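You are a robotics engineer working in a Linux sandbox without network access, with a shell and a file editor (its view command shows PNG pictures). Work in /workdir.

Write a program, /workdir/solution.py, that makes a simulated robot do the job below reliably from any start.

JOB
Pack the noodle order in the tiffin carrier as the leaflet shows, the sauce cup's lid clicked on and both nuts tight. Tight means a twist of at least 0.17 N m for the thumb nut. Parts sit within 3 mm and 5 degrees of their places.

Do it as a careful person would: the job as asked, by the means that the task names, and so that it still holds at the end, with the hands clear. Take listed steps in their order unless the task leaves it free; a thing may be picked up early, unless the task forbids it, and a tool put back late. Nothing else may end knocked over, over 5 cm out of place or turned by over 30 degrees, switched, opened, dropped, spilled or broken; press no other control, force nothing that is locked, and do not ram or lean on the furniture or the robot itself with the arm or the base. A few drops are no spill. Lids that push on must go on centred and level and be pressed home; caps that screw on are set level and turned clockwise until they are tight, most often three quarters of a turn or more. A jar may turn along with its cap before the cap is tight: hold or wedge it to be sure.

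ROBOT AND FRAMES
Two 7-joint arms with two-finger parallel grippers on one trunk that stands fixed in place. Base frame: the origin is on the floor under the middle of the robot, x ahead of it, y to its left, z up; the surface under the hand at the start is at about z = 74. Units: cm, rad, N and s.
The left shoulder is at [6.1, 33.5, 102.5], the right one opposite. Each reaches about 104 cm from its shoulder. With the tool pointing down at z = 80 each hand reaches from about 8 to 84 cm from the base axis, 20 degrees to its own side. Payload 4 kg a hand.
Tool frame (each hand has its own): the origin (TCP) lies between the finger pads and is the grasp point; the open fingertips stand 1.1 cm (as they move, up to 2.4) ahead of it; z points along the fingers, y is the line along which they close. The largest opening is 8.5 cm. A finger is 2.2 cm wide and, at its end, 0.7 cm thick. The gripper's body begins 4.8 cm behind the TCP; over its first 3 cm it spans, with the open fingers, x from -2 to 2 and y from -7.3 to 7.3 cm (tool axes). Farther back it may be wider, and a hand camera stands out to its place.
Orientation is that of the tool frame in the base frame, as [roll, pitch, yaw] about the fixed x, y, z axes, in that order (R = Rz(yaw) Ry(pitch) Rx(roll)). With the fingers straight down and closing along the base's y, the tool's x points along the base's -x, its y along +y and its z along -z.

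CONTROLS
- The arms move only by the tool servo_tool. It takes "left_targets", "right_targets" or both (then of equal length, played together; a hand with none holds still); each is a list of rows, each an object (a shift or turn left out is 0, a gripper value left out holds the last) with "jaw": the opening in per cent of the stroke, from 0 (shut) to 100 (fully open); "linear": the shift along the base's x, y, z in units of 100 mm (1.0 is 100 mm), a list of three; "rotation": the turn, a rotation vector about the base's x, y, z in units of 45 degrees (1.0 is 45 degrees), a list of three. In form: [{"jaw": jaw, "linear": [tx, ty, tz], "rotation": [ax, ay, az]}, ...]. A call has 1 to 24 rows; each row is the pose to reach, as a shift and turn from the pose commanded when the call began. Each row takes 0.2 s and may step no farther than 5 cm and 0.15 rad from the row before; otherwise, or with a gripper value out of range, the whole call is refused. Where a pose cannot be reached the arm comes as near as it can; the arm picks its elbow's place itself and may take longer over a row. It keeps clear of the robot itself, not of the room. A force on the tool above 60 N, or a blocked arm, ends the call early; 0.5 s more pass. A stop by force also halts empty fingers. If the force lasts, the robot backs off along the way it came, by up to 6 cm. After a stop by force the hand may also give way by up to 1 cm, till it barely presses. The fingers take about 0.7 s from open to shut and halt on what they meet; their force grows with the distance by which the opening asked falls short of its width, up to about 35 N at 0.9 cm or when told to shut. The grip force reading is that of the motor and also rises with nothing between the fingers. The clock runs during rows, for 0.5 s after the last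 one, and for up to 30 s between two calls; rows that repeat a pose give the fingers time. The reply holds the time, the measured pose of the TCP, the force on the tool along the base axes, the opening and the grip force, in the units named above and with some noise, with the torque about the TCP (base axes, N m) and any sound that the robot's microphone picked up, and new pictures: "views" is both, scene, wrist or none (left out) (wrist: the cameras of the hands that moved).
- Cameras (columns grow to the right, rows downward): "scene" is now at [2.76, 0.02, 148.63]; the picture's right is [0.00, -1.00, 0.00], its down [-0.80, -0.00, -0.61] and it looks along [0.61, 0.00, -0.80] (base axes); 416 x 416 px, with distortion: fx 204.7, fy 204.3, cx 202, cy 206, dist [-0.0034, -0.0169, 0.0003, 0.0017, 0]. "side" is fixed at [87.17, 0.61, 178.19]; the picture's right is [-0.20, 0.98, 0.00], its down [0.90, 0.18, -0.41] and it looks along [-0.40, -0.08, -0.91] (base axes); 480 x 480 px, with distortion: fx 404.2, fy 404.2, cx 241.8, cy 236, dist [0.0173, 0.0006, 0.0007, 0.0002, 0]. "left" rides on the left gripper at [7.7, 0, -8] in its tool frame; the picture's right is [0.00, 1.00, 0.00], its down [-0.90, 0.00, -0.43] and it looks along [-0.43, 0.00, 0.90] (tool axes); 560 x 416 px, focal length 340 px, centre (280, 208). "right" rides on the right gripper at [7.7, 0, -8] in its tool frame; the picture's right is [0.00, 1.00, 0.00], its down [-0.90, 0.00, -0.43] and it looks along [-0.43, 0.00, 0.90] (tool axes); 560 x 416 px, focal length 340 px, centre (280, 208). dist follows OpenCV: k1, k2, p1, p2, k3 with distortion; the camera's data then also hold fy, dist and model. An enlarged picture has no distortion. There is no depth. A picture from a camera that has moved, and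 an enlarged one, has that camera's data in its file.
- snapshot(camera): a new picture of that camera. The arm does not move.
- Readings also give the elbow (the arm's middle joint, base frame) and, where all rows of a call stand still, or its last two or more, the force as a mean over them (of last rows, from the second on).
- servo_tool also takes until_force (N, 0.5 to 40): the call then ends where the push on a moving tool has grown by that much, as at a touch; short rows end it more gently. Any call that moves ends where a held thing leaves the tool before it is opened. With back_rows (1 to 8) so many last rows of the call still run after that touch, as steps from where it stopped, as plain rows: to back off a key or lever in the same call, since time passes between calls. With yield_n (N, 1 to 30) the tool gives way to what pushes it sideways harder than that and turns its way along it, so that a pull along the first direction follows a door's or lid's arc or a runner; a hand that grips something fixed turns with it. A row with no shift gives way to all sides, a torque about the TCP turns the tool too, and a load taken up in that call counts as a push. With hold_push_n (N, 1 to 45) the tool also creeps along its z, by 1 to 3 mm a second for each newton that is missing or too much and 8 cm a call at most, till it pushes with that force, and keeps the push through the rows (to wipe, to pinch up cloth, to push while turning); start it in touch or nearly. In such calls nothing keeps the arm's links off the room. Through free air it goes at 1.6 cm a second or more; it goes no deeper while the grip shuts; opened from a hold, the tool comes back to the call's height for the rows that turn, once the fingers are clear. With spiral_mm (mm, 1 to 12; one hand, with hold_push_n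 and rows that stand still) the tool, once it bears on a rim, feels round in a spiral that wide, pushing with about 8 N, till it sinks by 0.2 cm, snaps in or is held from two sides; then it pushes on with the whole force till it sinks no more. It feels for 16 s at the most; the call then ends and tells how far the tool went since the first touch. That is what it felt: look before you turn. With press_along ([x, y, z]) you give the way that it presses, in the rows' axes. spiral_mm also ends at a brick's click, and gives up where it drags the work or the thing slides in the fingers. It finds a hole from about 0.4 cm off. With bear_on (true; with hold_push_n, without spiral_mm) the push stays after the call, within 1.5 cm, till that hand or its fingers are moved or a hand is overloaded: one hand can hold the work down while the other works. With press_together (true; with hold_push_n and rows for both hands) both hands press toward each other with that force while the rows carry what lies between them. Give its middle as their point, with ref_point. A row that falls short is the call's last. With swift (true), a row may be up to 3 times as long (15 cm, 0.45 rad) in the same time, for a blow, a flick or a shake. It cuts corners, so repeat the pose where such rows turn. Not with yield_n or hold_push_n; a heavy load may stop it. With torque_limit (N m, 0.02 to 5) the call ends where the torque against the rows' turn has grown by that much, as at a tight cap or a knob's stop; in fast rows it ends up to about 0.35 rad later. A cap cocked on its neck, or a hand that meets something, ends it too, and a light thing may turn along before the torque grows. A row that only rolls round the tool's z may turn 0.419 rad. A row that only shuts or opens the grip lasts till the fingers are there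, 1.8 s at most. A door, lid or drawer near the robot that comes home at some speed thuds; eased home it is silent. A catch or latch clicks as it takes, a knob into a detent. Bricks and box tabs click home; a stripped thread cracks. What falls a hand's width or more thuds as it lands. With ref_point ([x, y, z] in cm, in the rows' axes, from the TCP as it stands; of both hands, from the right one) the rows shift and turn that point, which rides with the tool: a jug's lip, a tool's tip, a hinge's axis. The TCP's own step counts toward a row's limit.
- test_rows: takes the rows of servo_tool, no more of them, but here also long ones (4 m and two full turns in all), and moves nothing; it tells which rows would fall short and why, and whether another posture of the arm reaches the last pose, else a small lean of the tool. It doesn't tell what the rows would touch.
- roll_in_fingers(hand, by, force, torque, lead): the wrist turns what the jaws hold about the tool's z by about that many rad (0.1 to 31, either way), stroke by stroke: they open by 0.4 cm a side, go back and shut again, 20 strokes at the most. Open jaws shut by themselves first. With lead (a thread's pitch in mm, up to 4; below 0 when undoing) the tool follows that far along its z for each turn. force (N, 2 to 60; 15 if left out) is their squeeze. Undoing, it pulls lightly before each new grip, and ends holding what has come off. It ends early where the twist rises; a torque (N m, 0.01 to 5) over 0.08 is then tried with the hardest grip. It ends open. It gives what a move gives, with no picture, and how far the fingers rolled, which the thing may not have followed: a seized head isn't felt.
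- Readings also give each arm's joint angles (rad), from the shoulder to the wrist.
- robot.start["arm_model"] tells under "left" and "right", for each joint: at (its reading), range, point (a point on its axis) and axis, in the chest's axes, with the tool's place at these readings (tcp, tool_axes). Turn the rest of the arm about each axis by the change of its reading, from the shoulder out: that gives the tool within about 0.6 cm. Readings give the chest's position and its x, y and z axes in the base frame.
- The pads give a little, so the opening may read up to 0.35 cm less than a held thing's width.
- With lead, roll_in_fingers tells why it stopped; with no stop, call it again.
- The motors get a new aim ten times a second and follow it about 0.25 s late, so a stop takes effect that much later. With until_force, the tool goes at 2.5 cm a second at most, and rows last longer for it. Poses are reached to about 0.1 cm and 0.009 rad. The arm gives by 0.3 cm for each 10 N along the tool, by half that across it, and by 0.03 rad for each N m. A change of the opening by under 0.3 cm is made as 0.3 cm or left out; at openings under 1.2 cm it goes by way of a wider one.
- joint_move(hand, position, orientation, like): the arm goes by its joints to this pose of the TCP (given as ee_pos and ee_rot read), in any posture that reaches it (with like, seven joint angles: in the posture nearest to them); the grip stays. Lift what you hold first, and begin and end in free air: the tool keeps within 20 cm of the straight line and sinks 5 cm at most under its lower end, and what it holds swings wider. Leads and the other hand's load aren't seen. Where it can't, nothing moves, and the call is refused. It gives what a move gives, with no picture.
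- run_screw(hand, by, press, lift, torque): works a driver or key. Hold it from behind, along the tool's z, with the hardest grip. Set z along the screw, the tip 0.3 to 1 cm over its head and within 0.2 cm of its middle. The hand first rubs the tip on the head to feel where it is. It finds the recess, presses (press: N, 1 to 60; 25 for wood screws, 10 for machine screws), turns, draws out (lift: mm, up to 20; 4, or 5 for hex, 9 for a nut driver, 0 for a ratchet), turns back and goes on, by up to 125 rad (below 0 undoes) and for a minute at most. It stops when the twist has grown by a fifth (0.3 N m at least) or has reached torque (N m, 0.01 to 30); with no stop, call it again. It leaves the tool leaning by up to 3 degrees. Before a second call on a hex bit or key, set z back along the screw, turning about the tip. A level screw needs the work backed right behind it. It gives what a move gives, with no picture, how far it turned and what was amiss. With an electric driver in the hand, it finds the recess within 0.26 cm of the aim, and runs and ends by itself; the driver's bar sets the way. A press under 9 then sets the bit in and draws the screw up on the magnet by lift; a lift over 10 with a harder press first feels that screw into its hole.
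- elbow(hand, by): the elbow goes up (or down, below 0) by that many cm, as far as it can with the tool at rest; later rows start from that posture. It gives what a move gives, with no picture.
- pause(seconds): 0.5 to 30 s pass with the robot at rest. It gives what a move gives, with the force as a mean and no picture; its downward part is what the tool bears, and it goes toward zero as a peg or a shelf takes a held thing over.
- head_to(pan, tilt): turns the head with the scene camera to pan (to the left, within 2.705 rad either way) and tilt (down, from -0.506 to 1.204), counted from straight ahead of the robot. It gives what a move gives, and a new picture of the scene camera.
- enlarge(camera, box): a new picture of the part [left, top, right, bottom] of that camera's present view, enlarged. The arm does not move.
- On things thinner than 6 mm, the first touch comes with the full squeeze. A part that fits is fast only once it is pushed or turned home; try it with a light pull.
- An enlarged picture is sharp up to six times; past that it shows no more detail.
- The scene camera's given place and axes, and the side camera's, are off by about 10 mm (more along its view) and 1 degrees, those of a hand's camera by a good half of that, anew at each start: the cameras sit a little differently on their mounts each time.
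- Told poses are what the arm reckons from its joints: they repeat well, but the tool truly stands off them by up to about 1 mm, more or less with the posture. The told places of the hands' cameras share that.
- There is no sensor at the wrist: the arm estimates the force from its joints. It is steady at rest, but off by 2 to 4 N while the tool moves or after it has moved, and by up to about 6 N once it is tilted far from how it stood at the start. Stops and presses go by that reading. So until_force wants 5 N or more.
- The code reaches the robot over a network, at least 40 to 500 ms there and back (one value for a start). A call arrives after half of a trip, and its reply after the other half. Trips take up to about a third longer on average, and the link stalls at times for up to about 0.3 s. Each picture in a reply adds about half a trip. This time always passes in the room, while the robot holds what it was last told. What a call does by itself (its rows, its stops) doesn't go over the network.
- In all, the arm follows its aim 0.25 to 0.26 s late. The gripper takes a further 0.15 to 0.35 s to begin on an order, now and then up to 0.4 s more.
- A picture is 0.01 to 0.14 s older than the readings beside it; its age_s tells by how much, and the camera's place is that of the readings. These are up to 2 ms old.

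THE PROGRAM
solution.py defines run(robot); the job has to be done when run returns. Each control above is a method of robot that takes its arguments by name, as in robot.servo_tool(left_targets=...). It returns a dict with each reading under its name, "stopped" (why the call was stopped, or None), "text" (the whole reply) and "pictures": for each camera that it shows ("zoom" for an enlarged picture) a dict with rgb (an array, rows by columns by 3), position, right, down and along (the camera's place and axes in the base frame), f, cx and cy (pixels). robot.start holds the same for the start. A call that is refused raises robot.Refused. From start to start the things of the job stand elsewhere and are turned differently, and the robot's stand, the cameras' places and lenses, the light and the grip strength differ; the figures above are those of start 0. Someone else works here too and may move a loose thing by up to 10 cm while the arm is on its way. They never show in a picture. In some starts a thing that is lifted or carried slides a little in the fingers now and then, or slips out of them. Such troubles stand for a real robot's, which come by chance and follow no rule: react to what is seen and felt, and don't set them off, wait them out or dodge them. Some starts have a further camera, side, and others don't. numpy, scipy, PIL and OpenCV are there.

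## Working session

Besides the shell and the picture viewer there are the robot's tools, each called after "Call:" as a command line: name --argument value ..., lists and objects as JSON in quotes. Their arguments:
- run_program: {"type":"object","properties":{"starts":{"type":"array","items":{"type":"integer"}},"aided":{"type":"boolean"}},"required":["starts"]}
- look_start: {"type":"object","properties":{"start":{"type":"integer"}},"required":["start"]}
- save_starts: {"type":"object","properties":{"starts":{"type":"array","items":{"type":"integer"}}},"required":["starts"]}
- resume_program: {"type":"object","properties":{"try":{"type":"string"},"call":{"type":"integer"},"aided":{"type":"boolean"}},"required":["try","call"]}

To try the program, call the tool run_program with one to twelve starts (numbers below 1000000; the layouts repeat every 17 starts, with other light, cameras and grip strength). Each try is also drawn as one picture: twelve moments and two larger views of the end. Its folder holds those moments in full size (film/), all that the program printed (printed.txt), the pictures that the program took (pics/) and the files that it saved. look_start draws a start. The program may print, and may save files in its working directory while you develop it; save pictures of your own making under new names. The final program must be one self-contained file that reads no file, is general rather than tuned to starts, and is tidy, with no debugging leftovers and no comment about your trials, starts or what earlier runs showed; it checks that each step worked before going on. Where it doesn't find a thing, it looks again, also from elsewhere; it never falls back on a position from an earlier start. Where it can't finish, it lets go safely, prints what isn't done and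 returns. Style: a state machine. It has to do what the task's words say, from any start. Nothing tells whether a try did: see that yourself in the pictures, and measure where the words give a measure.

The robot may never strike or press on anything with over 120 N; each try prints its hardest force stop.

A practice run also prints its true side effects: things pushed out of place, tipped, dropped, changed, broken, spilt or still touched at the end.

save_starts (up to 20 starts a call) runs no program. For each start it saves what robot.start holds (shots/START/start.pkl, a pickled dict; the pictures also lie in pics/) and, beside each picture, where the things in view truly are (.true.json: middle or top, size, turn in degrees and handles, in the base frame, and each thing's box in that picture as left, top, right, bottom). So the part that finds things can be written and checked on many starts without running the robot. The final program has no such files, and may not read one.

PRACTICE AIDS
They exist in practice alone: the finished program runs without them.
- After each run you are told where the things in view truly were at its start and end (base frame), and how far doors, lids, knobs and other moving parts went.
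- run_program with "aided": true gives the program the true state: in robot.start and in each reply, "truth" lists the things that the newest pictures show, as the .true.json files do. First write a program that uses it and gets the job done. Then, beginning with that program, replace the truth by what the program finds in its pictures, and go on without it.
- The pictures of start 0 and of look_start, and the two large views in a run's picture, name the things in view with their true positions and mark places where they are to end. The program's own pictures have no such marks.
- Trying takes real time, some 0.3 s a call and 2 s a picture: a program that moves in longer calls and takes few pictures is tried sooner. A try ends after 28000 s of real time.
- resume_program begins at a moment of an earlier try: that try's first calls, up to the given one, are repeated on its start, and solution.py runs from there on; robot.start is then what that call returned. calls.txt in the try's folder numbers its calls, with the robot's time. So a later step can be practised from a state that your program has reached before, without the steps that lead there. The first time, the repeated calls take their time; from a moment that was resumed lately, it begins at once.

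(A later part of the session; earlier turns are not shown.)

```bash
cd /workdir; sed -n 1,330p dev/src/70_job.py
```

```text
# ---------------------------------------------------------------- the job

class State(enum.Enum):
    START = 'start'
    SURVEY = 'survey'
    CHOOSE = 'choose'
    FIND = 'find'
    CALIBRATE = 'calibrate'
    PLAN = 'plan_step'
    SIGHT = 'sight'
    TAKE = 'take'
    SET_DOWN = 'set_down'
    THREAD = 'thread'
    SET_IN = 'set_in'
    SCREW_ON = 'screw_on'
    RUN_DOWN = 'run_down'
    PRESS = 'press'
    CHECK = 'check'
    CORRECT = 'correct'
    TIGHTEN = 'tighten'
    RECOVER = 'recover'
    FINISH = 'finish'
    END = 'end'


class Lost(Setback):
    """A part is not where it was last seen."""

    def __init__(self, part):
        super().__init__('the %s is not where it was' % part.name)
        self.part = part


class Step:
    """A part goes on in some way, centred on its base or on the rod of one side, to lie at the height of its seat."""

    def __init__(self, text, part, way, base, seat, side=0, drop=0.0):
        self.text, self.part, self.way, self.base = text, part, way, base
        self.seat, self.side, self.drop = TABLE + seat, side, drop
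        self.done, self.rounds = False, 0


def leaflet_steps(scene):
    frame, (green, yellow, red) = scene.frame, scene.tins
    first, second, third = BASE_TOP + TIN_PITCH * np.arange(3)
    return [Step('stand the frame within reach', frame, State.SET_DOWN, frame, 0),
            Step('green tin on the rods', green, State.THREAD, frame, first),
            Step('skewer in the green tin', scene.skewer, State.SET_IN, green, first + TIN_FLOOR, drop=0.52),
            Step('yellow tin on the rods', yellow, State.THREAD, frame, second),
            Step('noodle nest in the yellow tin', scene.nest, State.SET_IN, yellow, second + TIN_FLOOR),
            Step('red tin on the rods', red, State.THREAD, frame, third),
            Step('sauce cup in the red tin', scene.cup, State.SET_IN, red, third + TIN_FLOOR),
            Step('cup lid on the cup', scene.cap, State.SET_IN, scene.cup, third + TIN_FLOOR + 2.2),
            Step('cup lid clicked on', scene.cap, State.PRESS, red, third + TIN_FLOOR + 2.1),
            Step('tiffin lid on the red tin', scene.lid, State.SET_IN, red, LID_SEAT),
            Step('handle on the rods', scene.handle, State.THREAD, frame, HANDLE_SEAT),
            Step('nut on the left rod', scene.nuts[0], State.SCREW_ON, frame, NUT_SEAT + 0.4, 1),
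            Step('left nut run down', scene.nuts[0], State.RUN_DOWN, frame, NUT_SEAT, 1),
            Step('nut on the right rod', scene.nuts[1], State.SCREW_ON, frame, NUT_SEAT + 0.4, -1),
            Step('right nut run down', scene.nuts[1], State.RUN_DOWN, frame, NUT_SEAT, -1),
            Step('right nut tight', scene.nuts[1], State.TIGHTEN, frame, NUT_SEAT, -1),
            Step('left nut tight', scene.nuts[0], State.TIGHTEN, frame, NUT_SEAT, 1)]


HIGH = TABLE + 32        # the height of the TCP at which the hands clear everything on the table
SURVEY = {'left': ((40, 38, -45), (63, 38, -35), (58, 14, -40), (38, 14, -55)),
          'right': ((40, -46, 45), (65, -46, 30), (62, -22, 45), (38, -22, 55))}
DITHER = [vec(0, 0, 0)] * 2 + [0.14 * heading(angle) for angle in np.radians((90, 270, 0, 180))]
TIGHT = 0.25             # the torque, in N m, that a nut has to stand
ROUNDS = 10              # how often a step is begun before it is given up


def over_nut(place, tips, yaw=0.0):
    """The pose of a hand upright over a nut, with its fingertips so high above the table."""
    return tool_pose(vec(*place[:2], TABLE + tips + tips_ahead(HOLDS[NUT].width)), yaw)


class Job:
    """The state machine. Each state is a method that gives the next state."""

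    def __init__(self, robot):
        self.arms = [Arm(robot, 'left'), Arm(robot, 'right')]
        self.scene = Scene()
        self.steps = leaflet_steps(self.scene)
        self.step = self.plan = None
        self.held = None         # the pose of the planned part in the tool's axes, while it is in the hand
        self.lost = None
        self.misses = []
        self.survey_views = []

    def run(self):
        state, setbacks = State.START, 0
        while state is not State.END:
            _TAG[0] = state.name + ' ' + (self.step.part.name if self.step else '')  #D
            dbg('==', _TAG[0])  #D
            try:
                state = getattr(self, state.value)()
                if state is State.CHOOSE:
                    setbacks = 0
            except Setback as setback:
                print('%s: %s' % (state.name, setback))
                dbg('SETBACK', setback)  #D
                setbacks += 1
                if isinstance(setback, Lost):
                    self.lost = setback.part
                state = State.RECOVER if setbacks < 5 else State.FINISH

    # ---- getting about

    def other(self, arm):
        return self.arms[1 - self.arms.index(arm)]

    def travel(self, arm, goal, jaw=None, floor=ENTRY):
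        load = self.plan.part if self.held is not None and arm is self.plan.arm else None
        body = Body(max(arm.opening, jaw or 0), load and load.shape, self.held)
        arm.follow(route(arm, goal, body, self.scene.points(load), floor), jaw)
        arm.raise_elbow()

    def park(self, arm, floor=ENTRY):
        spot = tool_pose((40, arm.sign * 42, HIGH), -arm.sign * rad(45))
        if norm(arm.pose.p - spot.p) > 3:
            kept = tool_pose(spot.p, yaw_and_lean(arm.pose)[0])
            handy = arm.margin(kept) > 3 and abs(arm.wound_yaw(kept) - arm.yaw_now()) < 1
            self.travel(arm, kept if handy else spot, floor=floor)

    def go(self, arm, goal, jaw=None, floor=ENTRY):
        """Takes an arm to the goal, the other one out of its way."""
        self.park(self.other(arm))
        self.travel(arm, goal, jaw, floor)

    def circle(self, arm, target, distances):
        """Takes the camera to one viewpoint after another, each on a new side of the target."""
        sides = []

        def merit(option):
            pose, awkwardness = option
            return 3 * min([abs(wrap(pose.yaw - yaw)) for yaw in sides] + [1.2]) - awkwardness
        for distance in distances:
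            options = viewpoints(arm, target, distance, self.scene.points())
            if options:
                self.go(arm, max(options, key=merit)[0], STROKE)
                sides.append(arm.pose.yaw)
                yield

    def place(self):
        """Where the present step's part belongs."""
        step, frame = self.step, self.scene.frame.pose
        middle = frame((self.scene.rod(step.side) * ROD_X, 0, 0)) if step.side else step.base.pose.p
        return upright(middle, frame.yaw).at_height(step.seat)

    def aim(self):
        """The planned pose of the part at its place, as that was last seen."""
        place, planned = self.place(), self.plan.target
        yaw = planned.yaw if self.plan.part.shape.round else planned.yaw + wrap(place.yaw - planned.yaw, math.pi)
        return upright(place.p, yaw)

    def load(self):
        return self.plan.arm.pose @ self.held

    # ---- looking

    def match(self, shape, pose, view, slack, frame=None):
        """Finds a thing of this shape near the pose in a close view, or gives None."""
        jobs, best, least = [(shape.outline, view)], None, 0.45
        for leeway in (vec(*slack), 3 * vec(*slack)):
            blurs = np.geomspace(max(0.15, 0.4 * leeway[0]), 0.08, 5)
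            found = search(jobs, pose, leeway, blurs, frame or pose)[0]
            found, share = fit(jobs, found, leeway, (0.15, 0.1, 0.06, 0.04), frame or found)
            dbg('   match %.2f' % share, found, 'moved', found.p - pose.p, np.degrees(rotvec_of(found.R @ pose.R.T)))  #D
            if share > least:
                best, least = found, share + 0.1
            if least > 0.85:
                break
        return best

    def sight_carrier(self, arm):
        scene = self.scene
        pose = self.match(scene.carrier_shape(), scene.frame.pose, arm.snapshot(), (0.4, 0.4, 0, 0, 0, 0.04))
        _truth(scene.frame, scene.frame.pose.up(9))  #D
        if pose is None:
            raise Lost(scene.frame)
        scene.move_carrier(pose)

    def sight_tips(self, arm, sides):
        frame = self.scene.frame.pose
        free = min(1.5, ROD_TOP + TABLE - self.step.seat - 0.1 if self.step.side else 1.5)
        jobs = [(partial(tip_outline, side=s, length=free),
                 arm.zoom(frame([(s * ROD_X, 0, ROD_TOP), (s * ROD_X, 0, ROD_TOP - 2)]), 25)) for s in sides]
        pose, share = fit(jobs, frame, (0.2, 0.2, 0, 0, 0, 0.02 * (len(sides) - 1)), (0.2, 0.15, 0.1, 0.05, 0.03))
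        dbg('   tips %.2f' % share, pose, 'moved', pose.p - frame.p, '%.2f' % math.degrees(wrap(pose.yaw - frame.yaw)))  #D
        if share < 0.4:
            raise Lost(self.scene.frame)
        self.scene.move_carrier(pose)

    def look_down(self, aside=0.0):
        """Holds the open hand over the place as it will hold the part there."""
        arm = self.plan.arm
        pose = self.aim().at_height(ENTRY) @ self.plan.grip.pose
        self.go(arm, max((pose.moved(s * aside * pose.R[:, 1]) for s in SIDES), key=arm.margin), STROKE)

    def inspect_load(self):
        """Looks how the part lies in the hand."""
        plan, before = self.plan, self.load()
        arm, axis = plan.arm, before.R[:, 2]
        along = unit(np.cross(arm.pose.R[:, 1], axis))
        hinge = Pose(before((0, 0, plan.grip.pose.p[2] - 1.6)), np.c_[along, np.cross(axis, along), axis])
        view = arm.zoom(before(plan.part.shape.skin), 35)
        pose = self.match(plan.part.shape, before, view, plan.hold.play, hinge)
        _truth(plan.part, before)  #D
        if pose is None:
            raise Setback('the %s does not lie in the hand as it should' % plan.part.name)
        ray, shift = unit(before.p - view.camera.p), pose.p - before.p
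        if norm(np.cross(ray, shift)) < 0.1 and norm(shift) < 0.35:      # one view tells little of the distance
            pose = pose.moved(-ray * (ray @ shift))
        self.held = arm.pose.inv() @ pose

    def watch_carrier(self):
        """Makes sure, with the part in hand, that the carrier is still where it was sighted."""
        scene, plan = self.scene, self.plan
        view = plan.arm.snapshot().cover(plan.part.shape.hull, self.load())
        jobs = [(scene.carrier_shape().outline, view)]
        if sum(len(trace.points) for trace in traces_of(jobs, scene.frame.pose, 0.1)) > 20:
            pose, share = fit(jobs, scene.frame.pose, (0.2, 0.2, 0, 0, 0, 0.01), (0.25, 0.15, 0.08, 0.05))
            dbg('   guard %.2f' % share, pose.p - scene.frame.pose.p, sum(len(trace.points) for trace in traces_of(jobs, pose, 0.1)))  #D
            if share < 0.25 or norm(pose.p - scene.frame.pose.p) > 0.45:
                raise Lost(scene.frame)

    # ---- handling

    def bring_over(self):
        """Carries the part over its place. Gives the pose in which it is to be let go."""
        plan, aim = self.plan, self.aim().up(self.step.drop)
        self.go(plan.arm, aim.at_height(ENTRY) @ self.held.inv())
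        self.inspect_load()
        self.watch_carrier()
        if self.step.drop:
            aim = aim.up(max(0.0, (aim @ plan.grip.pose).p[2] - (aim @ self.held.inv()).p[2]))
        tool = aim @ self.held.inv()
        askew = norm(rotvec_of(self.held.R @ plan.grip.pose.R))
        dbg('   aim', aim, 'askew %.3f gap %.2f' % (askew, Body(plan.hold.narrow).gap(tool, self.scene.points(plan.part))))  #D
        if askew > 0.25 or Body(plan.hold.narrow).gap(tool, self.scene.points(plan.part)) < 0:
            raise Setback('the %s has slid too far in the fingers' % plan.part.name)
        return aim

    def lower_load(self, aim, height, level=0.0, force=6):
        """Lowers the part to the height, its middle at this level over the aim's. Gives the height that it reaches."""
        arm = self.plan.arm
        arm.lower(arm.pose.p + aim.at_height(height)(level * UP) - self.load()(level * UP), force)
        dbg('   load at', self.load(), 'wanted %.2f' % height)  #D
        return self.load().p[2]

    def unpack(self, part):
        """Notes that all the steps of this part have to be done again."""
        part.packed = False
        for step in self.steps:
            step.done = step.done and step.part is not part

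    def let_go(self, pose):
        """Opens the hand round a part that rests at this pose, and lifts it clear."""
        plan = self.plan
        plan.arm.grip(plan.hold.narrow)
        plan.part.pose, self.held = pose, None
        plan.arm.move(plan.arm.pose.up(hover_height(plan.part.shape, plan.grip, plan.hold.narrow)))

    # ---- the states

    def start(self):
        for arm in self.arms:
            self.park(arm, HIGH - 2)
        return State.SURVEY

    def survey(self):
        """Looks over the whole table, and once more from other places if something is missing."""
        scene, views = self.scene, []
        loose = [part for part in scene.parts if not part.packed]
        for arm in self.arms:
            if arm.pad_jobs is None:
                arm.measure_pads()
        for shift, swing in ((vec(0, 0, 0), 0), (vec(-5, 5, 0), -25), (vec(-2, -5, 0), 25)):
            for arm in self.arms:
                for x, y, yaw in SURVEY[arm.side]:
                    self.go(arm, tool_pose(vec(x, y, HIGH) + shift, rad(yaw + swing)), STROKE)
                    views.append((arm, arm.snapshot()))
            for part in loose:
                if part is not scene.frame:
                    part.pose = None
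            missing = scene.recognise(loose, [view for _, view in views])
            if not missing:
                break
            scene.phantoms = []
        self.survey_views = [(arm, view) for arm, view in views if not arm.calibrated]
        self.lost = scene.frame if scene.frame in missing else None
        self.steps[0].done = scene.tins[0].packed
        return State.CHOOSE

    def choose(self):
        self.step = step = next((step for step in self.steps if not step.done), None)
        if step is None or step.rounds >= ROUNDS:
            return State.FINISH
        step.rounds += 1
        if self.lost or step.part.pose is None or self.scene.frame.pose is None:
            return State.FIND
        if not all(arm.calibrated for arm in self.arms):
            return State.CALIBRATE
        return step.way if step.way in (State.PRESS, State.RUN_DOWN, State.TIGHTEN) else State.PLAN

    def find(self):
        """Looks for a lost part round its last place, else all over the table."""
        part, scene = self.lost, self.scene
        if part is None or part.pose is None:
            return State.SURVEY
        place = part.pose.at_height(TABLE + part.shape.height / 2).p
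        for arm in sorted(self.arms, key=lambda arm: norm(place - arm.shoulder)):
            views = []
            for _ in self.circle(arm, place, (33, 33, 36)):
                views.append(arm.snapshot())
                if len(views) > 1 and not scene.recognise([part], views, place - 14, place + 14):
                    self.lost = None
                    self.steps[0].done = scene.tins[0].packed or self.steps[0].done and part is not scene.frame
                    return State.CHOOSE
            if views:
                break
        return State.SURVEY

    def calibrate(self):
        """Settles how each camera sits on its hand, from views of a tin."""
        scene = self.scene
        for arm in self.arms[::-1]:
```

```bash
cd /workdir; sed -n 331,640p dev/src/70_job.py
```

```text
            tins = [tin for tin in scene.tins if tin.pose is not None]
            if not tins:
                return State.FIND
            if arm.calibrated:
                continue
            tin = min(tins, key=lambda tin: norm(tin.pose.p - arm.shoulder))
            jobs = [(tin_outline, arm.zoom(tin.points(), 20)) for _ in self.circle(arm, tin.pose(5 * UP), (22, 30) * 2)]
            pose = search(jobs, tin.pose, (0.6, 0.6, 0, 0, 0, 0.07), (0.4, 0.3, 0.2))[0]
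            mount, pose = refined_mount(arm.mount, arm.pad_jobs, jobs, pose)
            shares = [support(traces_of([job], pose, 0.05)) for job in jobs]
            dbg('   mount', mount.p - CAMERA.p, 1000 * rotvec_of(mount.R @ CAMERA.R.T), 'change', mount.p - arm.mount.p, 1000 * rotvec_of(mount.R @ arm.mount.R.T), np.array(shares), pose)  #D
            _truth(tin)  #D
            if len(shares) < 2 or min(shares) < 0.45:
                raise Lost(tin)
            arm.mount, arm.calibrated, tin.pose = mount, True, pose
        for arm, view in self.survey_views:
            view.mount = arm.mount
        scene.refine([view for _, view in self.survey_views])
        self.survey_views = []
        return State.CHOOSE

    def plan_step(self):
        step, scene = self.step, self.scene
        if step.part is scene.frame:
            stations = Stations(self.arms, scene)
            step.done = stations.suits()
            if step.done:
                return State.CHOOSE
            self.plan = stations.plan()
        else:
            on_table = step.part.pose.p[2] < TABLE + 1.2
            self.plan = Planner(self.arms, scene, step.part).pack(self.place().up(step.drop), on_table)
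        if self.plan is None:
            print('no way is free to carry the %s' % step.part.name)
            return State.SURVEY
        dbg('   plan', self.plan.arm.side, 'packs' * self.plan.packs, self.plan.start, '->', self.plan.target, 'lean %.0f' % math.degrees(math.pi - self.plan.grip.pose.tilt), self.plan.opening)  #D
        step.part.pose = self.plan.start
        return State.SIGHT if self.plan.packs else State.TAKE

    def sight(self):
        """Measures the place with the same camera, and from the same side, that will see the part go there."""
        step, arm, scene = self.step, self.plan.arm, self.scene
        self.look_down(5.0 if step.part is scene.handle else 0.0)
        self.sight_carrier(arm)
        if step.base is scene.frame:
            self.sight_tips(arm, [scene.rod(step.side)] if step.side else SIDES)
        else:
            base = step.base
            pose = self.match(base.shape, base.pose, arm.zoom(base.points(), 20), (0.3, 0.3, 0, 0, 0, 0.01))
            _truth(base)  #D
            if pose is None:
                raise Lost(scene.frame)
            base.pose = pose
        return State.TAKE

    def take(self):
        plan = self.plan
        arm, part, hold = plan.arm, plan.part, plan.hold
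        rise = hover_height(part.shape, plan.grip, plan.opening)

        def hover():
            return part.pose @ plan.grip.pose.up(rise)
        self.go(arm, hover(), plan.opening)
        pose = self.match(part.shape, part.pose, arm.zoom(part.points(), 30), part.shape.slack)
        _truth(part)  #D
        if pose is None:
            if any(miss.shape is part.shape and norm(miss.pose.p - part.pose.p) < 1.5 for miss in self.misses):
                self.scene.phantoms.append(Part('', part.shape, part.pose))
            self.misses.append(Part('', part.shape, part.pose))
            raise Lost(part)
        moved = np.linalg.norm(pose(part.shape.skin) - part.points(), axis=1).max()
        part.pose = plan.start = pose
        if moved > 1.2:
            return State.CHOOSE
        arm.move(hover())
        if arm.lower((pose @ plan.grip.pose).p, 8, pose.R[:, 2]) > 0.25:
            raise Lost(part)
        arm.grip(hold.squeeze)
        if not hold.fits(arm.opening):
            raise Lost(part)
        landing = (pose @ plan.grip.pose).inv()(arm.pose.p)
        self.held, part.packed = plan.grip.pose.inv().moved(-landing * vec(1, 0, 1)), False
        arm.move(arm.pose.up(2), step=1.0)
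        if not hold.fits(arm.opening):
            raise Setback('the %s has not come along' % part.name)
        return self.step.way if plan.packs else State.SET_DOWN

    def set_down(self):
        plan = self.plan
        floor = TABLE + 8 if plan.part is self.scene.frame else ENTRY
        self.go(plan.arm, plan.target.up(2) @ self.held.inv(), floor=floor)
        if self.lower_load(plan.target, plan.target.p[2] - 0.3) > plan.target.p[2] + 1.2:
            print('the %s has come down on something' % plan.part.name)
            self.lost = self.lost or plan.part
        self.let_go(plan.target)
        if plan.part is self.scene.frame:
            self.lost = plan.part
        return State.CHOOSE

    def thread(self):
        """Slips a part's two holes over the rods and lets it down to its seat."""
        plan, aim = self.plan, self.bring_over()
        level = EAR_TOP if plan.part.shape is TIN else BAR_TOP
        holes, flush = [(s * ROD_X, 0, level) for s in SIDES], TABLE + ROD_TOP - level

        def poise(pose):
            plan.arm.move(pose @ self.held.inv())
            self.inspect_load()
            if norm(rotvec_of(self.load().R @ pose.R.T)) > 0.01:
                plan.arm.move(pose @ self.held.inv())

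        def sinks(pose, height, short):
            """Whether the part goes down to so much short of the height without sliding in the fingers."""
            before = self.held
            self.lower_load(pose, height, level)
            self.inspect_load()
            dbg('   slid', np.linalg.norm(self.held(holes) - before(holes), axis=1))  #D
            return self.load()(holes)[:, 2].max() - level < height + short and np.linalg.norm(self.held(holes) - before(holes), axis=1).max() < 0.3
        for shift in DITHER:
            poise(aim.moved(shift).at_height(flush + 1.3))
            if sinks(aim.moved(shift), flush - 0.4, 0.3):
                break
        else:
            raise Setback('the %s does not go onto the rods' % plan.part.name)
        self.lower_load(aim.moved(shift / 2), min(flush - 0.4, aim.p[2] + 1.2), level)
        for shift in DITHER:
            self.lower_load(aim.moved(shift / 2), aim.p[2] - 0.15, level)
            self.inspect_load()
            if self.load()(holes)[:, 2].max() - level < aim.p[2] + 0.3:
                self.let_go(aim)
                return State.CHECK
            plan.arm.move(aim.at_height(min(flush - 0.3, aim.p[2] + 1.2)) @ self.held.inv(), step=0.4)
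        raise Setback('the %s is stuck above its seat' % plan.part.name)

    def set_in(self):
        plan, aim = self.plan, self.bring_over()
        plan.arm.sounds.clear()
        plan.arm.move(*(aim.at_height(z) @ self.held.inv() for z in (ENTRY, aim.p[2] + 2.5)), step=3.0)
        if self.lower_load(aim, aim.p[2] - (0 if self.step.drop else 0.15)) > aim.p[2] + 0.45:
            raise Setback('the %s does not go down to its seat' % plan.part.name)
        self.let_go(aim.at_height(self.step.seat))
        return State.CHECK

    def press(self):
        """Pushes the cup's lid home with shut fingertips, harder each time, until it clicks."""
        arm, cap = self.plan.arm, self.scene.cap
        touch = cap.pose @ Grip((0, 0, CAP_TOP), 0).pose
        self.go(arm, touch.at_height(ENTRY + 2.4), 0)
        arm.move(touch.up(0.6), step=3.0)
        for force in (12, 16, 22, 28):
            arm.play([arm.pose.up(-depth) for depth in np.arange(1, 13) * 0.17], until_force=force)
            arm.move(touch.up(0.4))
            if any('snap' in sound or 'click' in sound for sound in arm.sounds):
                return State.CHECK
        self.unpack(cap)
        raise Setback('the cup lid does not click')

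    def screw_on(self):
        """Sets a nut on its rod and gives it its first turns."""
        plan, aim = self.plan, self.bring_over()
        arm, tip = plan.arm, TABLE + ROD_TOP
        for shift in DITHER[1:]:
            poise = aim.moved(shift).at_height(tip + 0.7)
            arm.move(poise @ self.held.inv())
            if self.lower_load(poise, tip - 0.7) < tip - 0.12:
                break
        else:
            raise Setback('the nut does not go onto its rod')
        plan.part.pose, self.held = aim, None
        arm.roll(11)
        arm.move(arm.pose.up(2.5))
        return State.CHECK

    def run_down(self):
        """Screws a nut down until it meets the handle."""
        arm, place = self.plan.arm, self.step.part.pose.p
        self.go(arm, over_nut(place, 20.7, yaw_and_lean(self.aim() @ self.plan.grip.pose)[0]), HOLDS[NUT].narrow + 0.3)
        for _ in range(4):
            if arm.lower(over_nut(place, 19.0).p) > 0.25:
                raise Setback('the fingers do not get round the nut')
            if arm.roll(16):
                break
            place = arm.pose.p
        arm.move(arm.pose.up(2.5))
        return State.CHECK

    def check(self):
        """Looks whether the part lies in its place."""
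        step, arm = self.step, self.plan.arm
        part, base = step.part, step.base
        self.look_down()
        view = arm.zoom(np.vstack([part.points(), base.points()]) if base.shape is TIN else part.points(), 25)
        loose = step.way in (State.SET_IN, State.PRESS)
        slack = (0.6, 0.6, 0.05, 0, 0, 0.1 * (not part.shape.round)) if loose else (0.15, 0.15, 0.2, 0.005, 0.02, 0.01)
        pose = self.match(part.shape, self.aim(), view, slack)
        _truth(part)  #D
        if pose is None:
            self.unpack(part)
            raise Lost(part)
        part.pose, part.packed = pose, True
        if base.shape is TIN:
            view.cover(part.shape.hull, pose)
            base.pose = fit([(tin_outline, view)], base.pose, (0.1, 0.1, 0, 0, 0, 0.005), (0.15, 0.08, 0.04))[0]
        error = self.aim().inv() @ pose
        dbg('   ERROR', part.name, error, 'base', base.pose)  #D
        _truth(base, base.pose.up(5))  #D
        if part.shape is not NUT and (abs(error.p[2]) > 0.45 or error.tilt > 0.05):
            self.unpack(part)
            raise Setback('the %s does not lie flat on its seat' % part.name)
        if step.way is State.RUN_DOWN and error.p[2] > 0.25:
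            raise Setback('the nut is not down on the handle')
        if loose and (norm(error.p[:2]) > 0.16 or abs(error.yaw) > 0.05) and step.rounds < ROUNDS - 1:
            step.rounds += 2
            return State.CORRECT
        step.done = True
        return State.CHOOSE

    def correct(self):
        """Takes the part again where it lies in its tin, and shifts it to its place."""
        plan, step = self.plan, self.step
        arm, grip = plan.arm, plan.grip.pose.up(step.drop)
        tool, goal = plan.part.pose @ grip, self.aim() @ grip
        if Body(plan.hold.narrow).gap(tool, self.scene.points(plan.part)) < 0:
            self.unpack(plan.part)
            return State.CHOOSE
        self.go(arm, tool.at_height(arm.pose.p[2]), plan.hold.narrow)
        arm.move(tool.up(3), step=3.0)
        if arm.lower(tool.p) < 0.25:
            arm.grip(plan.hold.squeeze)
            arm.move(goal.up(0.3 * (not step.drop)), step=0.3)
            arm.lower(goal.p)
        self.let_go(self.aim())
        return State.CHECK

    def tighten(self):
        """Twists a nut home. The other hand's open fingers stand round the other nut, so that the carrier can't turn."""
        step, scene = self.step, self.scene
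        turner, holder = self.arms[::step.side]
        hold, rod, place = HOLDS[NUT], scene.rod(step.side), self.place().p
        across = max((scene.frame.pose.yaw + flip for flip in EITHER_WAY),
                     key=lambda yaw: min(turner.margin(over_nut(place, 19, yaw + s * 0.8)) for s in SIDES))
        self.go(turner, over_nut(place, 20.7, across), STROKE)
        self.sight_carrier(turner)
        nut = self.match(NUT, self.place(), turner.zoom(step.part.points(), 30), (0.2, 0.2, 0, 0, 0, 0))
        _truth(step.part)  #D
        if nut is None:
            raise Lost(scene.frame)
        fork = scene.frame.pose @ Grip((-rod * ROD_X, 0, NUT_SEAT + 0.45), hold.narrow, math.pi * (rod < 0), -0.5).pose
        self.travel(holder, fork.up(3), hold.narrow + 0.2)
        if holder.lower(fork.p) > 0.25:
            raise Setback('the fingers do not get round the other nut')
        place, stops = nut.p, 3
        for _ in range(5):
            begin = over_nut(place, 19.7, across + 0.8)
            turner.follow(turner.path([turner.pose.at_height(begin.p[2]), begin], unwind=begin), hold.narrow)
            turner.lower(over_nut(place, NUT_SEAT + 0.4).p)
            turner.grip(hold.squeeze)
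            if not hold.fits(turner.opening):
                raise Setback('the fingers have missed the nut')
            stops = turner.twist(1.6, TIGHT, stops)
            turner.grip(hold.narrow)
            place, step.done = turner.pose.p, not stops
            if step.done:
                break
        for arm in (turner, holder):
            arm.move(arm.pose.up(2.5))
        self.park(holder)
        turner.snapshot()  #D
        _truth(step.part), _truth(scene.frame, scene.frame.pose.up(9))  #D
        return State.CHOOSE

    def recover(self):
        """Puts down what is in the hand, and clears the hands."""
        plan = self.plan
        for arm in self.arms:
            arm.call('pause', seconds=0.5)
        if self.held is not None:
            if plan.hold.fits(plan.arm.opening):
                plan.target = plan.start
                return State.SET_DOWN
            plan.part.pose, self.held = upright(self.load().at_height(TABLE).p), None
            self.lost = plan.part
        for arm in self.arms:
            if arm.opening < STROKE - 1:
                arm.grip(arm.opening + 0.9)
        for arm in self.arms:
            self.park(arm)
        return State.CHOOSE

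    def finish(self):
        for arm in self.arms:
            try:
                if self.held is not None and arm is self.plan.arm:
                    arm.lower(arm.pose.p - (self.load().p[2] - TABLE) * UP)
                    self.held = None
                if arm.opening < STROKE - 1:
                    arm.grip(arm.opening + 0.9)
                self.park(arm)
            except Setback as setback:
                print('the %s hand may not be clear: %s' % (arm.side, setback))
        undone = [step.text for step in self.steps if not step.done]
        print('Not done: ' + '; '.join(undone) if undone else 'The order is packed and both nuts are tight.')
        return State.END


def run(robot):
    Job(robot).run()
```

```bash
cd /workdir; ls runs | tail -15; cat dev/lg.sh; W=230 dev/lg.sh 028_start16 150 260 | cut -c1-220
```

```text
026_start32
026_start33
027_start1
028_start0
028_start10
028_start13
028_start16
028_start2
028_start3
028_start4
028_start5
028_start6
028_start7
028_start8
028_start9
#!/bin/bash
# lg.sh run from to [grep]
awk -v a=$2 -v b=$3 '$1>=a && $1<=b' /workdir/runs/$1/log.txt | sed -E 's/q467.*sw [-0-9]*//; s/([0-9]\.[0-9]{3})[0-9]+/\1/g; s/ +/ /g; s/\[ /[/g; s/ \]/]/g; s/^ ?([0-9]+) [0-9.]+/\1/; s/stopped in row ([0-9]+) \([a-z]+ hand\):/S\1/; s/the torque grew by the amount asked.*/TQ/; s/ wall [0-9]+//; s/ servo//' | grep -v '== CHOOSE\|== PLAN' | grep -E "${4:-.}" | if [ -z "$L" ]; then sed -E 's/ lean \[[^]]*\]//; s/ Tz [-0-9.]+//'; else cat; fi | cut -c1-${W:-190}
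150 match 0.80 <62.78 5.69 94.41 yaw 91.4 tilt 0.5> moved [-0.01 -0.01 -0.27] [0.37 0.2 2.97]
150 TRUTH yellow tin [62.8, 5.7, 97.0] 91.0 0 [94.4, 99.6]
151 guard 0.91 [-0.01 -0.09 0.] 142
151 aim <62.81 5.65 79.63 yaw 88.2 tilt 0.0> askew 0.052 gap 1.93
152 r [57.73 6.12 94.99] yaw -94.8 F [0.1 1.3 -1.7] op 0.45 34.3 
153 match 0.79 <62.90 5.65 90.39 yaw 88.2 tilt 0.2> moved [0. -0.01 0.] [-0.08 0. 0.02]
153 TRUTH yellow tin [62.9, 5.7, 93.0] 88.0 0 [90.3, 95.6]
154 r [57.6 6.07 93.33] yaw -94.8 F [0.5 1.5 -0.8] op 0.45 34.2 
154 load at <62.75 5.60 88.71 yaw 88.2 tilt 0.1> wanted 88.70
155 match 0.79 <62.76 5.60 88.71 yaw 88.2 tilt 0.1> moved [0. -0. -0.01] [-0.01 0. -0.02]
155 TRUTH yellow tin [62.8, 5.6, 91.3] 88.0 0 [88.7, 94.0]
155 slid [0. 0.]
156 r [57.66 6.14 85.41] yaw -94.8 F [0.7 1. -1.] op 0.45 34.6 
156 load at <62.81 5.67 80.79 yaw 88.2 tilt 0.1> wanted 80.83
157 r [57.69 6.11 84.21] yaw -94.8 F [0.7 0.4 1.5] op 0.45 34.2 
157 load at <62.85 5.65 79.60 yaw 88.2 tilt 0.1> wanted 79.48
158 match 0.71 <62.85 5.66 79.59 yaw 88.2 tilt 0.2> moved [-0. 0.01 -0.] [0.16 0.02 0.03]
158 match 0.71 <62.86 5.62 79.65 yaw 88.2 tilt 0.4> moved [0.01 -0.03 0.05] [-0.32 -0.12 0.]
158 TRUTH yellow tin [62.9, 5.7, 82.2] 88.0 0 [79.6, 84.8]
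159 r [57.7 6.11 84.14] yaw -94.8 F [0.35 0.42 0.05] op 1.4 0.0 
160 r [57.68 6.12 88.02] yaw -94.8 F [0.8 1.3 0.] op 1.4 0.0 
160 == CHECK yellow tin
161 r [57.65 5.82 99.03] yaw -92.0 F [0.2 0.4 0.2] op 8.5 0.2 
162 match 0.92 <62.90 5.66 79.60 yaw 88.0 tilt 0.2> moved [0.08 0.01 -0.03] [0.19 -0.01 -0.22]
162 TRUTH yellow tin [62.9, 5.7, 82.2] 88.0 0 [79.6, 84.8]
162 ERROR yellow tin <0.01 -0.08 -0.03 yaw -0.2 tilt 0.2> base <62.81 5.65 74.00 yaw 88.2 tilt 0.0>
162 TRUTH tiffin frame [62.8, 5.6, 83.6] -92.0 0 [74.0, 93.3]
162 plan left packs <53.91 -5.17 74.66 yaw 75.0 tilt 0.0> -> <62.90 5.66 80.33 yaw -151.8 tilt 0.0> lean 0 7.45
162 == SIGHT noodle nest
163 r [40. -42.01 105.97] yaw -91.9 F [-0.3 1.9 0.] op 8.5 0.2 
164 l [62.91 5.59 97.63] yaw -151.4 F [0.8 0.1 0.3] op 8.5 0.0 
165 match 0.86 <62.89 5.69 74.00 yaw 87.9 tilt 0.0> moved [0.07 0.03 -0.] [-0. 0. -0.26]
165 TRUTH tiffin frame [62.8, 5.6, 83.6] -92.0 0 [74.0, 93.3]
166 match 0.93 <62.89 5.69 79.60 yaw 88.3 tilt 0.2> moved [-0.08 -0.01 -0.] [-0. -0. 0.57]
166 TRUTH yellow tin [62.9, 5.7, 82.2] 88.0 0 [79.6, 84.8]
166 == TAKE noodle nest
167 l [53.93 -5.11 79.83] yaw 75.0 F [1.9 -0.6 -0.3] op 7.46 0.1 
168 match 0.79 <53.88 -5.19 74.98 yaw 75.0 tilt 0.0> moved [-0.03 -0.03 0.32] [-0. 0. 0.]
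168 TRUTH noodle nest [53.9, -5.1, 76.2] -171.0 0 [74.8, 77.7]
169 l [53.92 -5.17 80.26] yaw 75.0 F [1.5 0.1 0.6] op 7.46 0.0 
170 l [53.83 -5.24 78.02] yaw 75.0 F [1.3 -0.6 1.3] op 7.46 0.2 
171 l [53.8 -5.24 77.95] yaw 75.0 F [1.21 -0.21 1.95] op 5.0 1.7 S5 the held thing left the tool; the commanded pose is now the measured one
171 SETBACK a part slipped out of the left hand
171 == RECOVER noodle nest
172 l pause [53.8 -5.24 77.95] yaw 75.0 F [1.44 0.04 -0.05] op 5.0 2.6 
173 r pause [40.01 -41.99 105.97] yaw -91.9 F [1.87 1.51 1.06] op 8.5 0.0 
174 l [53.8 -5.23 77.94] yaw 75.0 F [1.42 0.09 0.25] op 5.84 0.1 
175 l [40.02 41.99 105.99] yaw 74.9 F [1.3 0.2 -0.6] op 5.84 0.0 
175 plan left packs <53.88 -5.19 74.98 yaw 75.0 tilt 0.0> -> <62.89 5.69 80.33 yaw 147.9 tilt 0.0> lean 0 7.45
175 == SIGHT noodle nest
176 l [62.84 5.62 97.6] yaw 148.0 F [1.6 0.5 1.2] op 8.5 0.0 
177 match 0.86 <62.87 5.68 74.00 yaw 88.7 tilt 0.0> moved [-0.02 -0. 0.] [-0. 0. 0.76]
177 TRUTH tiffin frame [62.8, 5.6, 83.6] -92.0 0 [74.0, 93.3]
178 match 0.93 <62.86 5.68 79.60 yaw 88.3 tilt 0.2> moved [-0.01 -0. -0.] [0. 0. -0.78]
178 TRUTH yellow tin [62.9, 5.7, 82.2] 88.0 0 [79.6, 84.8]
178 == TAKE noodle nest
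179 l [53.87 -5.16 80.21] yaw 75.2 F [3.1 0.7 0.7] op 7.46 0.0 
180 match 0.58 <53.88 -5.00 74.62 yaw 75.0 tilt 0.0> moved [0. 0.19 -0.36] [0. -0. 0.]
180 match 0.62 <53.86 -4.97 74.56 yaw 75.0 tilt 0.0> moved [-0.01 0.22 -0.42] [-0. 0. 0.]
180 TRUTH noodle nest [53.8, -5.1, 76.2] -171.0 0 [74.8, 77.7]
181 l [53.93 -4.92 79.88] yaw 74.9 F [1.2 -1. 0.5] op 7.46 0.1 
182 l [53.86 -5.06 77.65] yaw 74.8 F [1.8 -1.5 2.4] op 7.46 0.1 
183 l [53.84 -5.06 77.68] yaw 74.8 F [1.59 -1.08 2.63] op 4.87 0.1 S5 the held thing left the tool; the commanded pose is now the measured one
183 SETBACK a part slipped out of the left hand
183 == RECOVER noodle nest
184 l pause [53.85 -5.06 77.68] yaw 74.8 F [1.51 -0.9 1.75] op 4.93 0.3 
185 r pause [40.01 -41.99 105.97] yaw -91.9 F [0.8 2.68 -0.11] op 8.5 0.1 
186 l [53.85 -5.07 77.69] yaw 74.8 F [1.51 -0.91 1.97] op 5.81 0.1 
187 l [39.93 42.03 106.04] yaw 74.9 F [0.9 0.4 1.3] op 5.81 0.1 
187 plan left packs <53.88 -5.00 74.62 yaw 75.0 tilt 0.0> -> <62.86 5.68 80.33 yaw -151.3 tilt 0.0> lean 0 7.45
187 == SIGHT noodle nest
188 l [62.93 5.65 97.6] yaw -151.2 F [1.4 -1.4 0.9] op 8.5 0.1 
189 match 0.84 <62.87 5.74 74.00 yaw 88.0 tilt 0.0> moved [0. 0.05 0.] [-0. 0. -0.67]
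189 TRUTH tiffin frame [62.8, 5.6, 83.6] -92.0 0 [74.0, 93.3]
190 match 0.94 <62.86 5.74 79.60 yaw 88.4 tilt 0.2> moved [-0. 0.01 0.] [-0. -0. 0.75]
190 TRUTH yellow tin [62.9, 5.7, 82.2] 88.0 0 [79.6, 84.8]
190 == TAKE noodle nest
191 l [53.85 -4.97 79.76] yaw 74.9 F [2.2 -0.6 -0.4] op 7.38 0.1 
192 match 0.58 <53.86 -4.88 74.27 yaw 75.0 tilt 0.0> moved [-0.02 0.12 -0.35] [0. 0. -0.]
192 match 0.65 <53.83 -4.83 74.13 yaw 75.0 tilt 0.0> moved [-0.05 0.17 -0.48] [0. 0. -0.]
192 TRUTH noodle nest [53.8, -5.2, 76.2] -171.0 0 [74.8, 77.7]
193 l [53.89 -4.88 79.51] yaw 74.9 F [1.5 -0.2 0.3] op 7.38 0.2 
194 l [53.87 -4.91 77.34] yaw 74.9 F [1.7 -0.5 1.1] op 7.38 0.0 
195 l [53.88 -4.91 77.36] yaw 74.9 F [1.77 -0.39 1.2] op 4.93 0.1 
195 SETBACK the noodle nest is not where it was
195 == RECOVER noodle nest
196 l pause [53.88 -4.91 77.36] yaw 74.9 F [1.76 -0.36 1.24] op 4.93 0.6 
197 r pause [40.01 -41.99 105.97] yaw -91.9 F [0.87 0.81 0.7] op 8.5 0.1 
198 l [53.87 -4.91 77.36] yaw 74.9 F [1.74 -0.37 1.18] op 5.81 0.1 
199 l [39.98 42.05 105.99] yaw 74.9 F [0.7 0.2 0.2] op 5.81 0.2 
199 == FIND noodle nest
200 r [53.81 1.66 97.26] yaw -89.9 F [-0.3 1.6 0.8] op 8.5 0.0 
202 r [47.64 -3.27 97.3] yaw -15.4 F [0.6 0.8 1.1] op 8.5 0.0 
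203 candidate noodle nest <53.83 -5.39 74.27 yaw -0.0 tilt 0.0> 0.84 
203 candidate noodle nest <63.20 7.07 74.00 yaw -0.0 tilt 0.0> 0.25 clash
203 plan left packs <53.83 -5.39 74.27 yaw 165.0 tilt 0.0> -> <62.86 5.74 80.33 yaw 148.0 tilt 0.0> lean 0 7.45
203 == SIGHT noodle nest
204 r [43.67 -23.04 101.75] yaw -168.9 F [-0.1 2.1 1.3] op 8.5 0.1 
205 r [40.01 -42.04 106.02] yaw 45.4 F [0.3 1.6 1.] op 8.5 0.0 
206 l [62.86 5.67 97.65] yaw 148.0 F [2.1 -0.3 1.7] op 8.5 0.0 
207 match 0.86 <62.90 5.68 74.00 yaw 88.6 tilt 0.0> moved [0.03 -0.06 0.] [0. -0. 0.6]
207 TRUTH tiffin frame [62.8, 5.6, 83.6] -92.0 0 [74.0, 93.3]
208 match 0.94 <62.90 5.67 79.60 yaw 88.2 tilt 0.2> moved [0. -0.01 -0.] [0. 0. -0.76]
208 TRUTH yellow tin [62.9, 5.7, 82.2] 88.0 0 [79.6, 84.8]
208 == TAKE noodle nest
209 l [53.84 -5.37 79.47] yaw 165.2 F [1.2 -0.6 0.7] op 7.38 0.1 
210 match 0.88 <53.69 -5.07 74.71 yaw 165.0 tilt 0.0> moved [-0.14 0.32 0.43] [-0. -0. -0.]
210 TRUTH noodle nest [53.8, -5.1, 76.2] -171.0 0 [74.8, 77.7]
211 l [53.68 -5.03 79.91] yaw 164.8 F [0.4 0.2 -0.2] op 7.38 0.0 
212 l [53.67 -5.08 77.77] yaw 164.8 F [3.4 -0.9 -0.2] op 7.38 0.0 
213 l [53.68 -5.09 77.82] yaw 164.8 F [3.43 -0.91 0.07] op 5.0 5.3 
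213 SETBACK the noodle nest is not where it was
213 == RECOVER noodle nest
214 l pause [53.68 -5.09 77.82] yaw 164.8 F [3.48 -0.9 0.27] op 5.0 6.3 
215 r pause [40.05 -42.02 105.99] yaw 45.5 F [-0.59 1.47 1.64] op 8.5 0.1 
216 l [53.68 -5.09 77.82] yaw 164.8 F [3.44 -0.95 -0.08] op 5.88 0.1 
217 l [39.94 42. 105.99] yaw 164.8 F [0.4 -1. 0.2] op 5.88 0.1 
217 == FIND noodle nest
218 r [50.38 -10.67 97.24] yaw 59.8 F [0.4 0.5 0.6] op 8.5 0.1 
220 r [58.36 -9.68 97.23] yaw 135.0 F [1.1 1.4 1.1] op 8.5 0.0 
221 candidate noodle nest <53.67 -4.83 74.07 yaw 0.0 tilt 0.0> 0.86 
221 candidate noodle nest <62.33 8.80 74.24 yaw 0.0 tilt 0.0> 0.25 clash
221 candidate noodle nest <64.97 5.67 74.06 yaw -0.0 tilt 0.0> 0.23 clash
221 plan left packs <53.67 -4.83 74.07 yaw 165.0 tilt 0.0> -> <62.90 5.67 80.33 yaw -151.4 tilt 0.0> lean 0 7.45
221 == SIGHT noodle nest
222 r [39.98 -42.08 106.05] yaw 135.0 F [0.4 1.5 -0.9] op 8.5 0.3 
223 l [62.94 5.64 97.6] yaw -151.4 F [1.5 0.5 1.3] op 8.5 0.1 
224 l elbow [62.97 5.68 97.68] yaw -151.4 F [1.2 0.4 0.7] op 8.5 0.0 
225 match 0.89 <62.87 5.67 74.00 yaw 88.0 tilt 0.0> moved [-0.03 -0. 0.] [-0. 0. -0.67]
225 TRUTH tiffin frame [62.8, 5.6, 83.6] -92.0 0 [74.0, 93.3]
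226 match 0.85 <62.87 5.68 79.60 yaw 88.2 tilt 0.2> moved [0.01 0.01 0.] [-0. -0. 0.68]
226 TRUTH yellow tin [62.9, 5.7, 82.2] 88.0 0 [79.6, 84.8]
226 == TAKE noodle nest
227 l [53.68 -4.85 79.23] yaw 165.4 F [0.8 0.1 0.8] op 7.46 0.0 
228 match 0.85 <53.59 -5.13 74.60 yaw 165.0 tilt 0.0> moved [-0.07 -0.3 0.53] [0. 0. 0.]
228 TRUTH noodle nest [53.8, -5.1, 76.2] -171.0 0 [74.8, 77.7]
229 l [53.58 -5.07 79.84] yaw 164.8 F [0.3 0.3 -1.3] op 7.46 0.1 
230 l [53.59 -5.21 77.61] yaw 164.8 F [1.3 0.2 2.1] op 7.46 0.2 
231 l [53.6 -5.2 77.64] yaw 164.8 F [1.44 0.29 2.43] op 5.0 5.7 
231 SETBACK the noodle nest is not where it was
231 == RECOVER noodle nest
232 l pause [53.6 -5.2 77.64] yaw 164.8 F [1.55 0.23 2.7] op 5.0 5.8 
233 r pause [40.02 -42.03 106.03] yaw 135.0 F [0.43 1.66 0.23] op 8.5 0.0 
234 l [53.6 -5.19 77.64] yaw 164.8 F [1.56 0.15 2.06] op 5.88 0.1 
235 l [39.93 41.98 106.01] yaw 164.8 F [1.9 0.5 -0.5] op 5.88 0.0 
235 == FIND noodle nest
236 r [58.17 -9.7 97.3] yaw 135.0 F [-0.4 1.1 0.8] op 8.5 0.1 
238 r [50.36 -10.78 97.27] yaw 59.8 F [-0.4 1. 1.] op 8.5 0.0 
239 candidate noodle nest <53.69 -4.88 74.06 yaw -0.0 tilt 0.0> 0.84 
239 candidate noodle nest <62.07 9.11 74.32 yaw -0.0 tilt 0.0> 0.29 clash
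239 candidate noodle nest <65.03 5.66 74.04 yaw 0.0 tilt 0.0> 0.21 clash
239 plan left packs <53.69 -4.88 74.06 yaw 165.0 tilt 0.0> -> <62.87 5.68 80.33 yaw 148.0 tilt 0.0> lean 0 7.45
239 == SIGHT noodle nest
240 r [39.93 -42.04 105.95] yaw 60.0 F [-1. 1.4 0.3] op 8.5 0.0 
241 l [62.93 5.62 97.6] yaw 147.9 F [-0.1 1.4 0.4] op 8.5 0.0 
242 match 0.85 <62.90 5.64 74.00 yaw 88.8 tilt 0.0> moved [0.02 -0.04 -0.] [0. -0. 0.88]
242 TRUTH tiffin frame [62.8, 5.6, 83.6] -92.0 0 [74.0, 93.3]
243 match 0.93 <62.87 5.62 79.60 yaw 88.2 tilt 0.3> moved [-0.03 -0.02 -0.] [0. 0. -0.91]
243 TRUTH yellow tin [62.9, 5.7, 82.2] 88.0 0 [79.6, 84.8]
243 == TAKE noodle nest
244 l [53.73 -4.79 79.3] yaw 165.2 F [0.7 0.9 0.8] op 7.46 0.1 
245 match 0.85 <53.67 -5.26 74.66 yaw 165.0 tilt 0.0> moved [-0.02 -0.38 0.59] [-0. 0. -0.]
245 TRUTH noodle nest [53.8, -5.3, 76.2] -171.0 0 [74.8, 77.7]
246 l [53.59 -5.26 79.83] yaw 164.6 F [1.8 1.1 0.4] op 7.46 0.0 
247 l [53.69 -5.23 77.73] yaw 164.6 F [0.4 -0.1 0.9] op 7.46 0.2 
248 l [53.68 -5.22 77.77] yaw 164.7 F [0.31 -0.01 1.81] op 5.39 1.7 S5 the held thing left the tool; the commanded pose is now the measured one
248 SETBACK a part slipped out of the left hand
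248 == RECOVER noodle nest
249 l pause [53.68 -5.23 77.78] yaw 164.7 F [0.86 0.2 0.89] op 4.97 0.0 
250 r pause [39.95 -42.02 105.93] yaw 60.0 F [-0.23 0.48 1.95] op 8.5 0.0 
251 l [53.68 -5.23 77.78] yaw 164.7 F [0.85 0.24 0.86] op 5.84 0.0 
252 l [39.91 42.07 106.03] yaw 164.7 F [0.9 0.3 1.2] op 5.84 0.1 
252 plan left packs <53.67 -5.26 74.66 yaw 165.0 tilt 0.0> -> <62.87 5.62 80.33 yaw -151.2 tilt 0.0> lean 0 7.45
252 == SIGHT noodle nest
253 l [62.95 5.52 97.61] yaw -151.3 F [-0.1 1.2 1.6] op 8.5 0.0 
254 match 0.85 <62.87 5.72 74.00 yaw 87.9 tilt 0.0> moved [-0.03 0.08 -0.] [-0. 0. -0.93]
254 TRUTH tiffin frame [62.8, 5.6, 83.6] -92.0 0 [74.0, 93.3]
255 match 0.85 <62.87 5.70 79.60 yaw 88.3 tilt 1.1> moved [0.03 -0. -0.] [-0. -0. 1.01]
255 TRUTH yellow tin [62.9, 5.7, 82.2] 88.0 0 [79.6, 84.8]
255 == TAKE noodle nest
256 l [53.63 -5.21 79.83] yaw 165.2 F [0.8 -0.6 0.5] op 7.46 0.1 
257 match 0.69 <53.46 -5.22 74.38 yaw 165.0 tilt 0.0> moved [-0.22 0.03 -0.28] [-0. -0. 0.]
257 match 0.88 <53.36 -5.19 74.26 yaw 165.0 tilt 0.0> moved [-0.31 0.07 -0.4] [-0. -0. -0.]
257 TRUTH noodle nest [53.8, -5.3, 76.2] -171.0 0 [74.8, 77.7]
258 l [53.36 -5.17 79.52] yaw 165.2 F [0.6 1.1 0.3] op 7.46 0.1 
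259 l [53.42 -5.18 77.29] yaw 165.2 F [2.4 -0.2 0.9] op 7.46 0.0 
260 l [53.4 -5.21 77.26] yaw 164.9 F [1.39 0.75 1.14] op 4.93 0.1 
260 SETBACK the noodle nest is not where it was
260 == RECOVER noodle nest
```

```bash
cd /workdir; cat dev/lab.py | head -70; ls runs/028_start16 runs/028_start16/film | head -40; cat runs/028_start16/printed.txt | tail -20; ls shots | head -30
```

```text
# offline access to the sources: from lab import *
import glob,pickle,os,sys
_src=''.join(open(f).read() for f in sorted(glob.glob('/workdir/dev/src/*.py')) if '05_debug' not in f)
QUIET=[False]
def dbg(*a):
    if not QUIET[0]: print(*a)
_TAG=['']
def _truth(*a): pass
open('/tmp/all_src.py','w').write(_src)
exec(compile(_src,'/tmp/all_src.py','exec'))
np.set_printoptions(precision=3,suppress=True,linewidth=170)
def load(run):
    path=glob.glob('/workdir/runs/%s*/views.pkl'%run)[0] if not os.path.exists(run) else run
    out=[]
    with open(path,'rb') as f:
        while True:
            try: d=pickle.load(f)
            except EOFError: break
            v=View(dict(rgb=cv2.imdecode(d['png'],1),f=d['f'],cx=d['c'][0]+.5,cy=d['c'][1]+.5),Pose(*d['tool']),Pose(*d['mount']) if 'mount' in d else CAMERA)
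            v.opening=d['opening']
            if d['tag']!='pads': v.cover(finger_hull(v.opening),v.tool)
            v.call,v.tag,v.side,v.truth=d['call'],d['tag'],d['side'],d['truth'];out.append(v)
    return out
def overlay(view,items,sc=1,own=False,gamma=1):
    im=cv2.resize(view.rgb[...,::-1].copy(),None,fx=sc,fy=sc,interpolation=cv2.INTER_CUBIC)
    if gamma!=1: im=(255*(im/255.)**gamma).astype('uint8')
    if own: im[cv2.resize(view.clear,None,fx=sc,fy=sc)<.5,2]=110
    for outline,pose in items:
        t=Trace(outline,pose,view,.05)
        for p,pol in zip(t.pixels,t.polarity):
            cv2.circle(im,tuple((((p+.5)*sc-.5)*16).astype(int)),14,{0:(255,0,255),1:(0,255,0),-1:(255,255,0)}[int(pol)],-1,cv2.LINE_AA,4)
    cv2.putText(im,'%s %s'%(getattr(view,'call',''),getattr(view,'tag','')),(3,14),0,.45,(0,255,255),1)
    return im
def sheet(ims,cols=3,out='/workdir/pics/m.png',sc=1):
    ims=list(ims);h=max(i.shape[0] for i in ims);w=max(i.shape[1] for i in ims)
    M=np.zeros((-(-len(ims)//cols)*h,cols*w,3),np.uint8)
    for k,i in enumerate(ims): M[k//cols*h:k//cols*h+i.shape[0],k%cols*w:k%cols*w+i.shape[1]]=i
    cv2.imwrite(out,cv2.resize(M,None,fx=sc,fy=sc,interpolation=cv2.INTER_AREA))
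runs/028_start16:
calls.txt
film
film.png
log.txt
pics
printed.txt
solution.py
views.pkl

runs/028_start16/film:
00_0s.png
01_21s.png
02_44s.png
03_80s.png
04_108s.png
05_142s.png
06_181s.png
07_231s.png
08_292s.png
09_364s.png
10_452s.png
11_539s.png
TAKE: the green tin is not where it was
TAKE: a part slipped out of the left hand
TAKE: a part slipped out of the left hand
TAKE: the noodle nest is not where it was
TAKE: the noodle nest is not where it was
TAKE: the noodle nest is not where it was
TAKE: a part slipped out of the left hand
TAKE: the noodle nest is not where it was
Not done: noodle nest in the yellow tin; red tin on the rods; sauce cup in the red tin; cup lid on the cup; cup lid clicked on; tiffin lid on the red tin; handle on the rods; nut on the left rod; left nut run down; nut on the right rod; right nut run down; right nut tight; left nut tight
0
1
10
11
12
13
14
15
16
2
3
4
5
6
7
8
9
```

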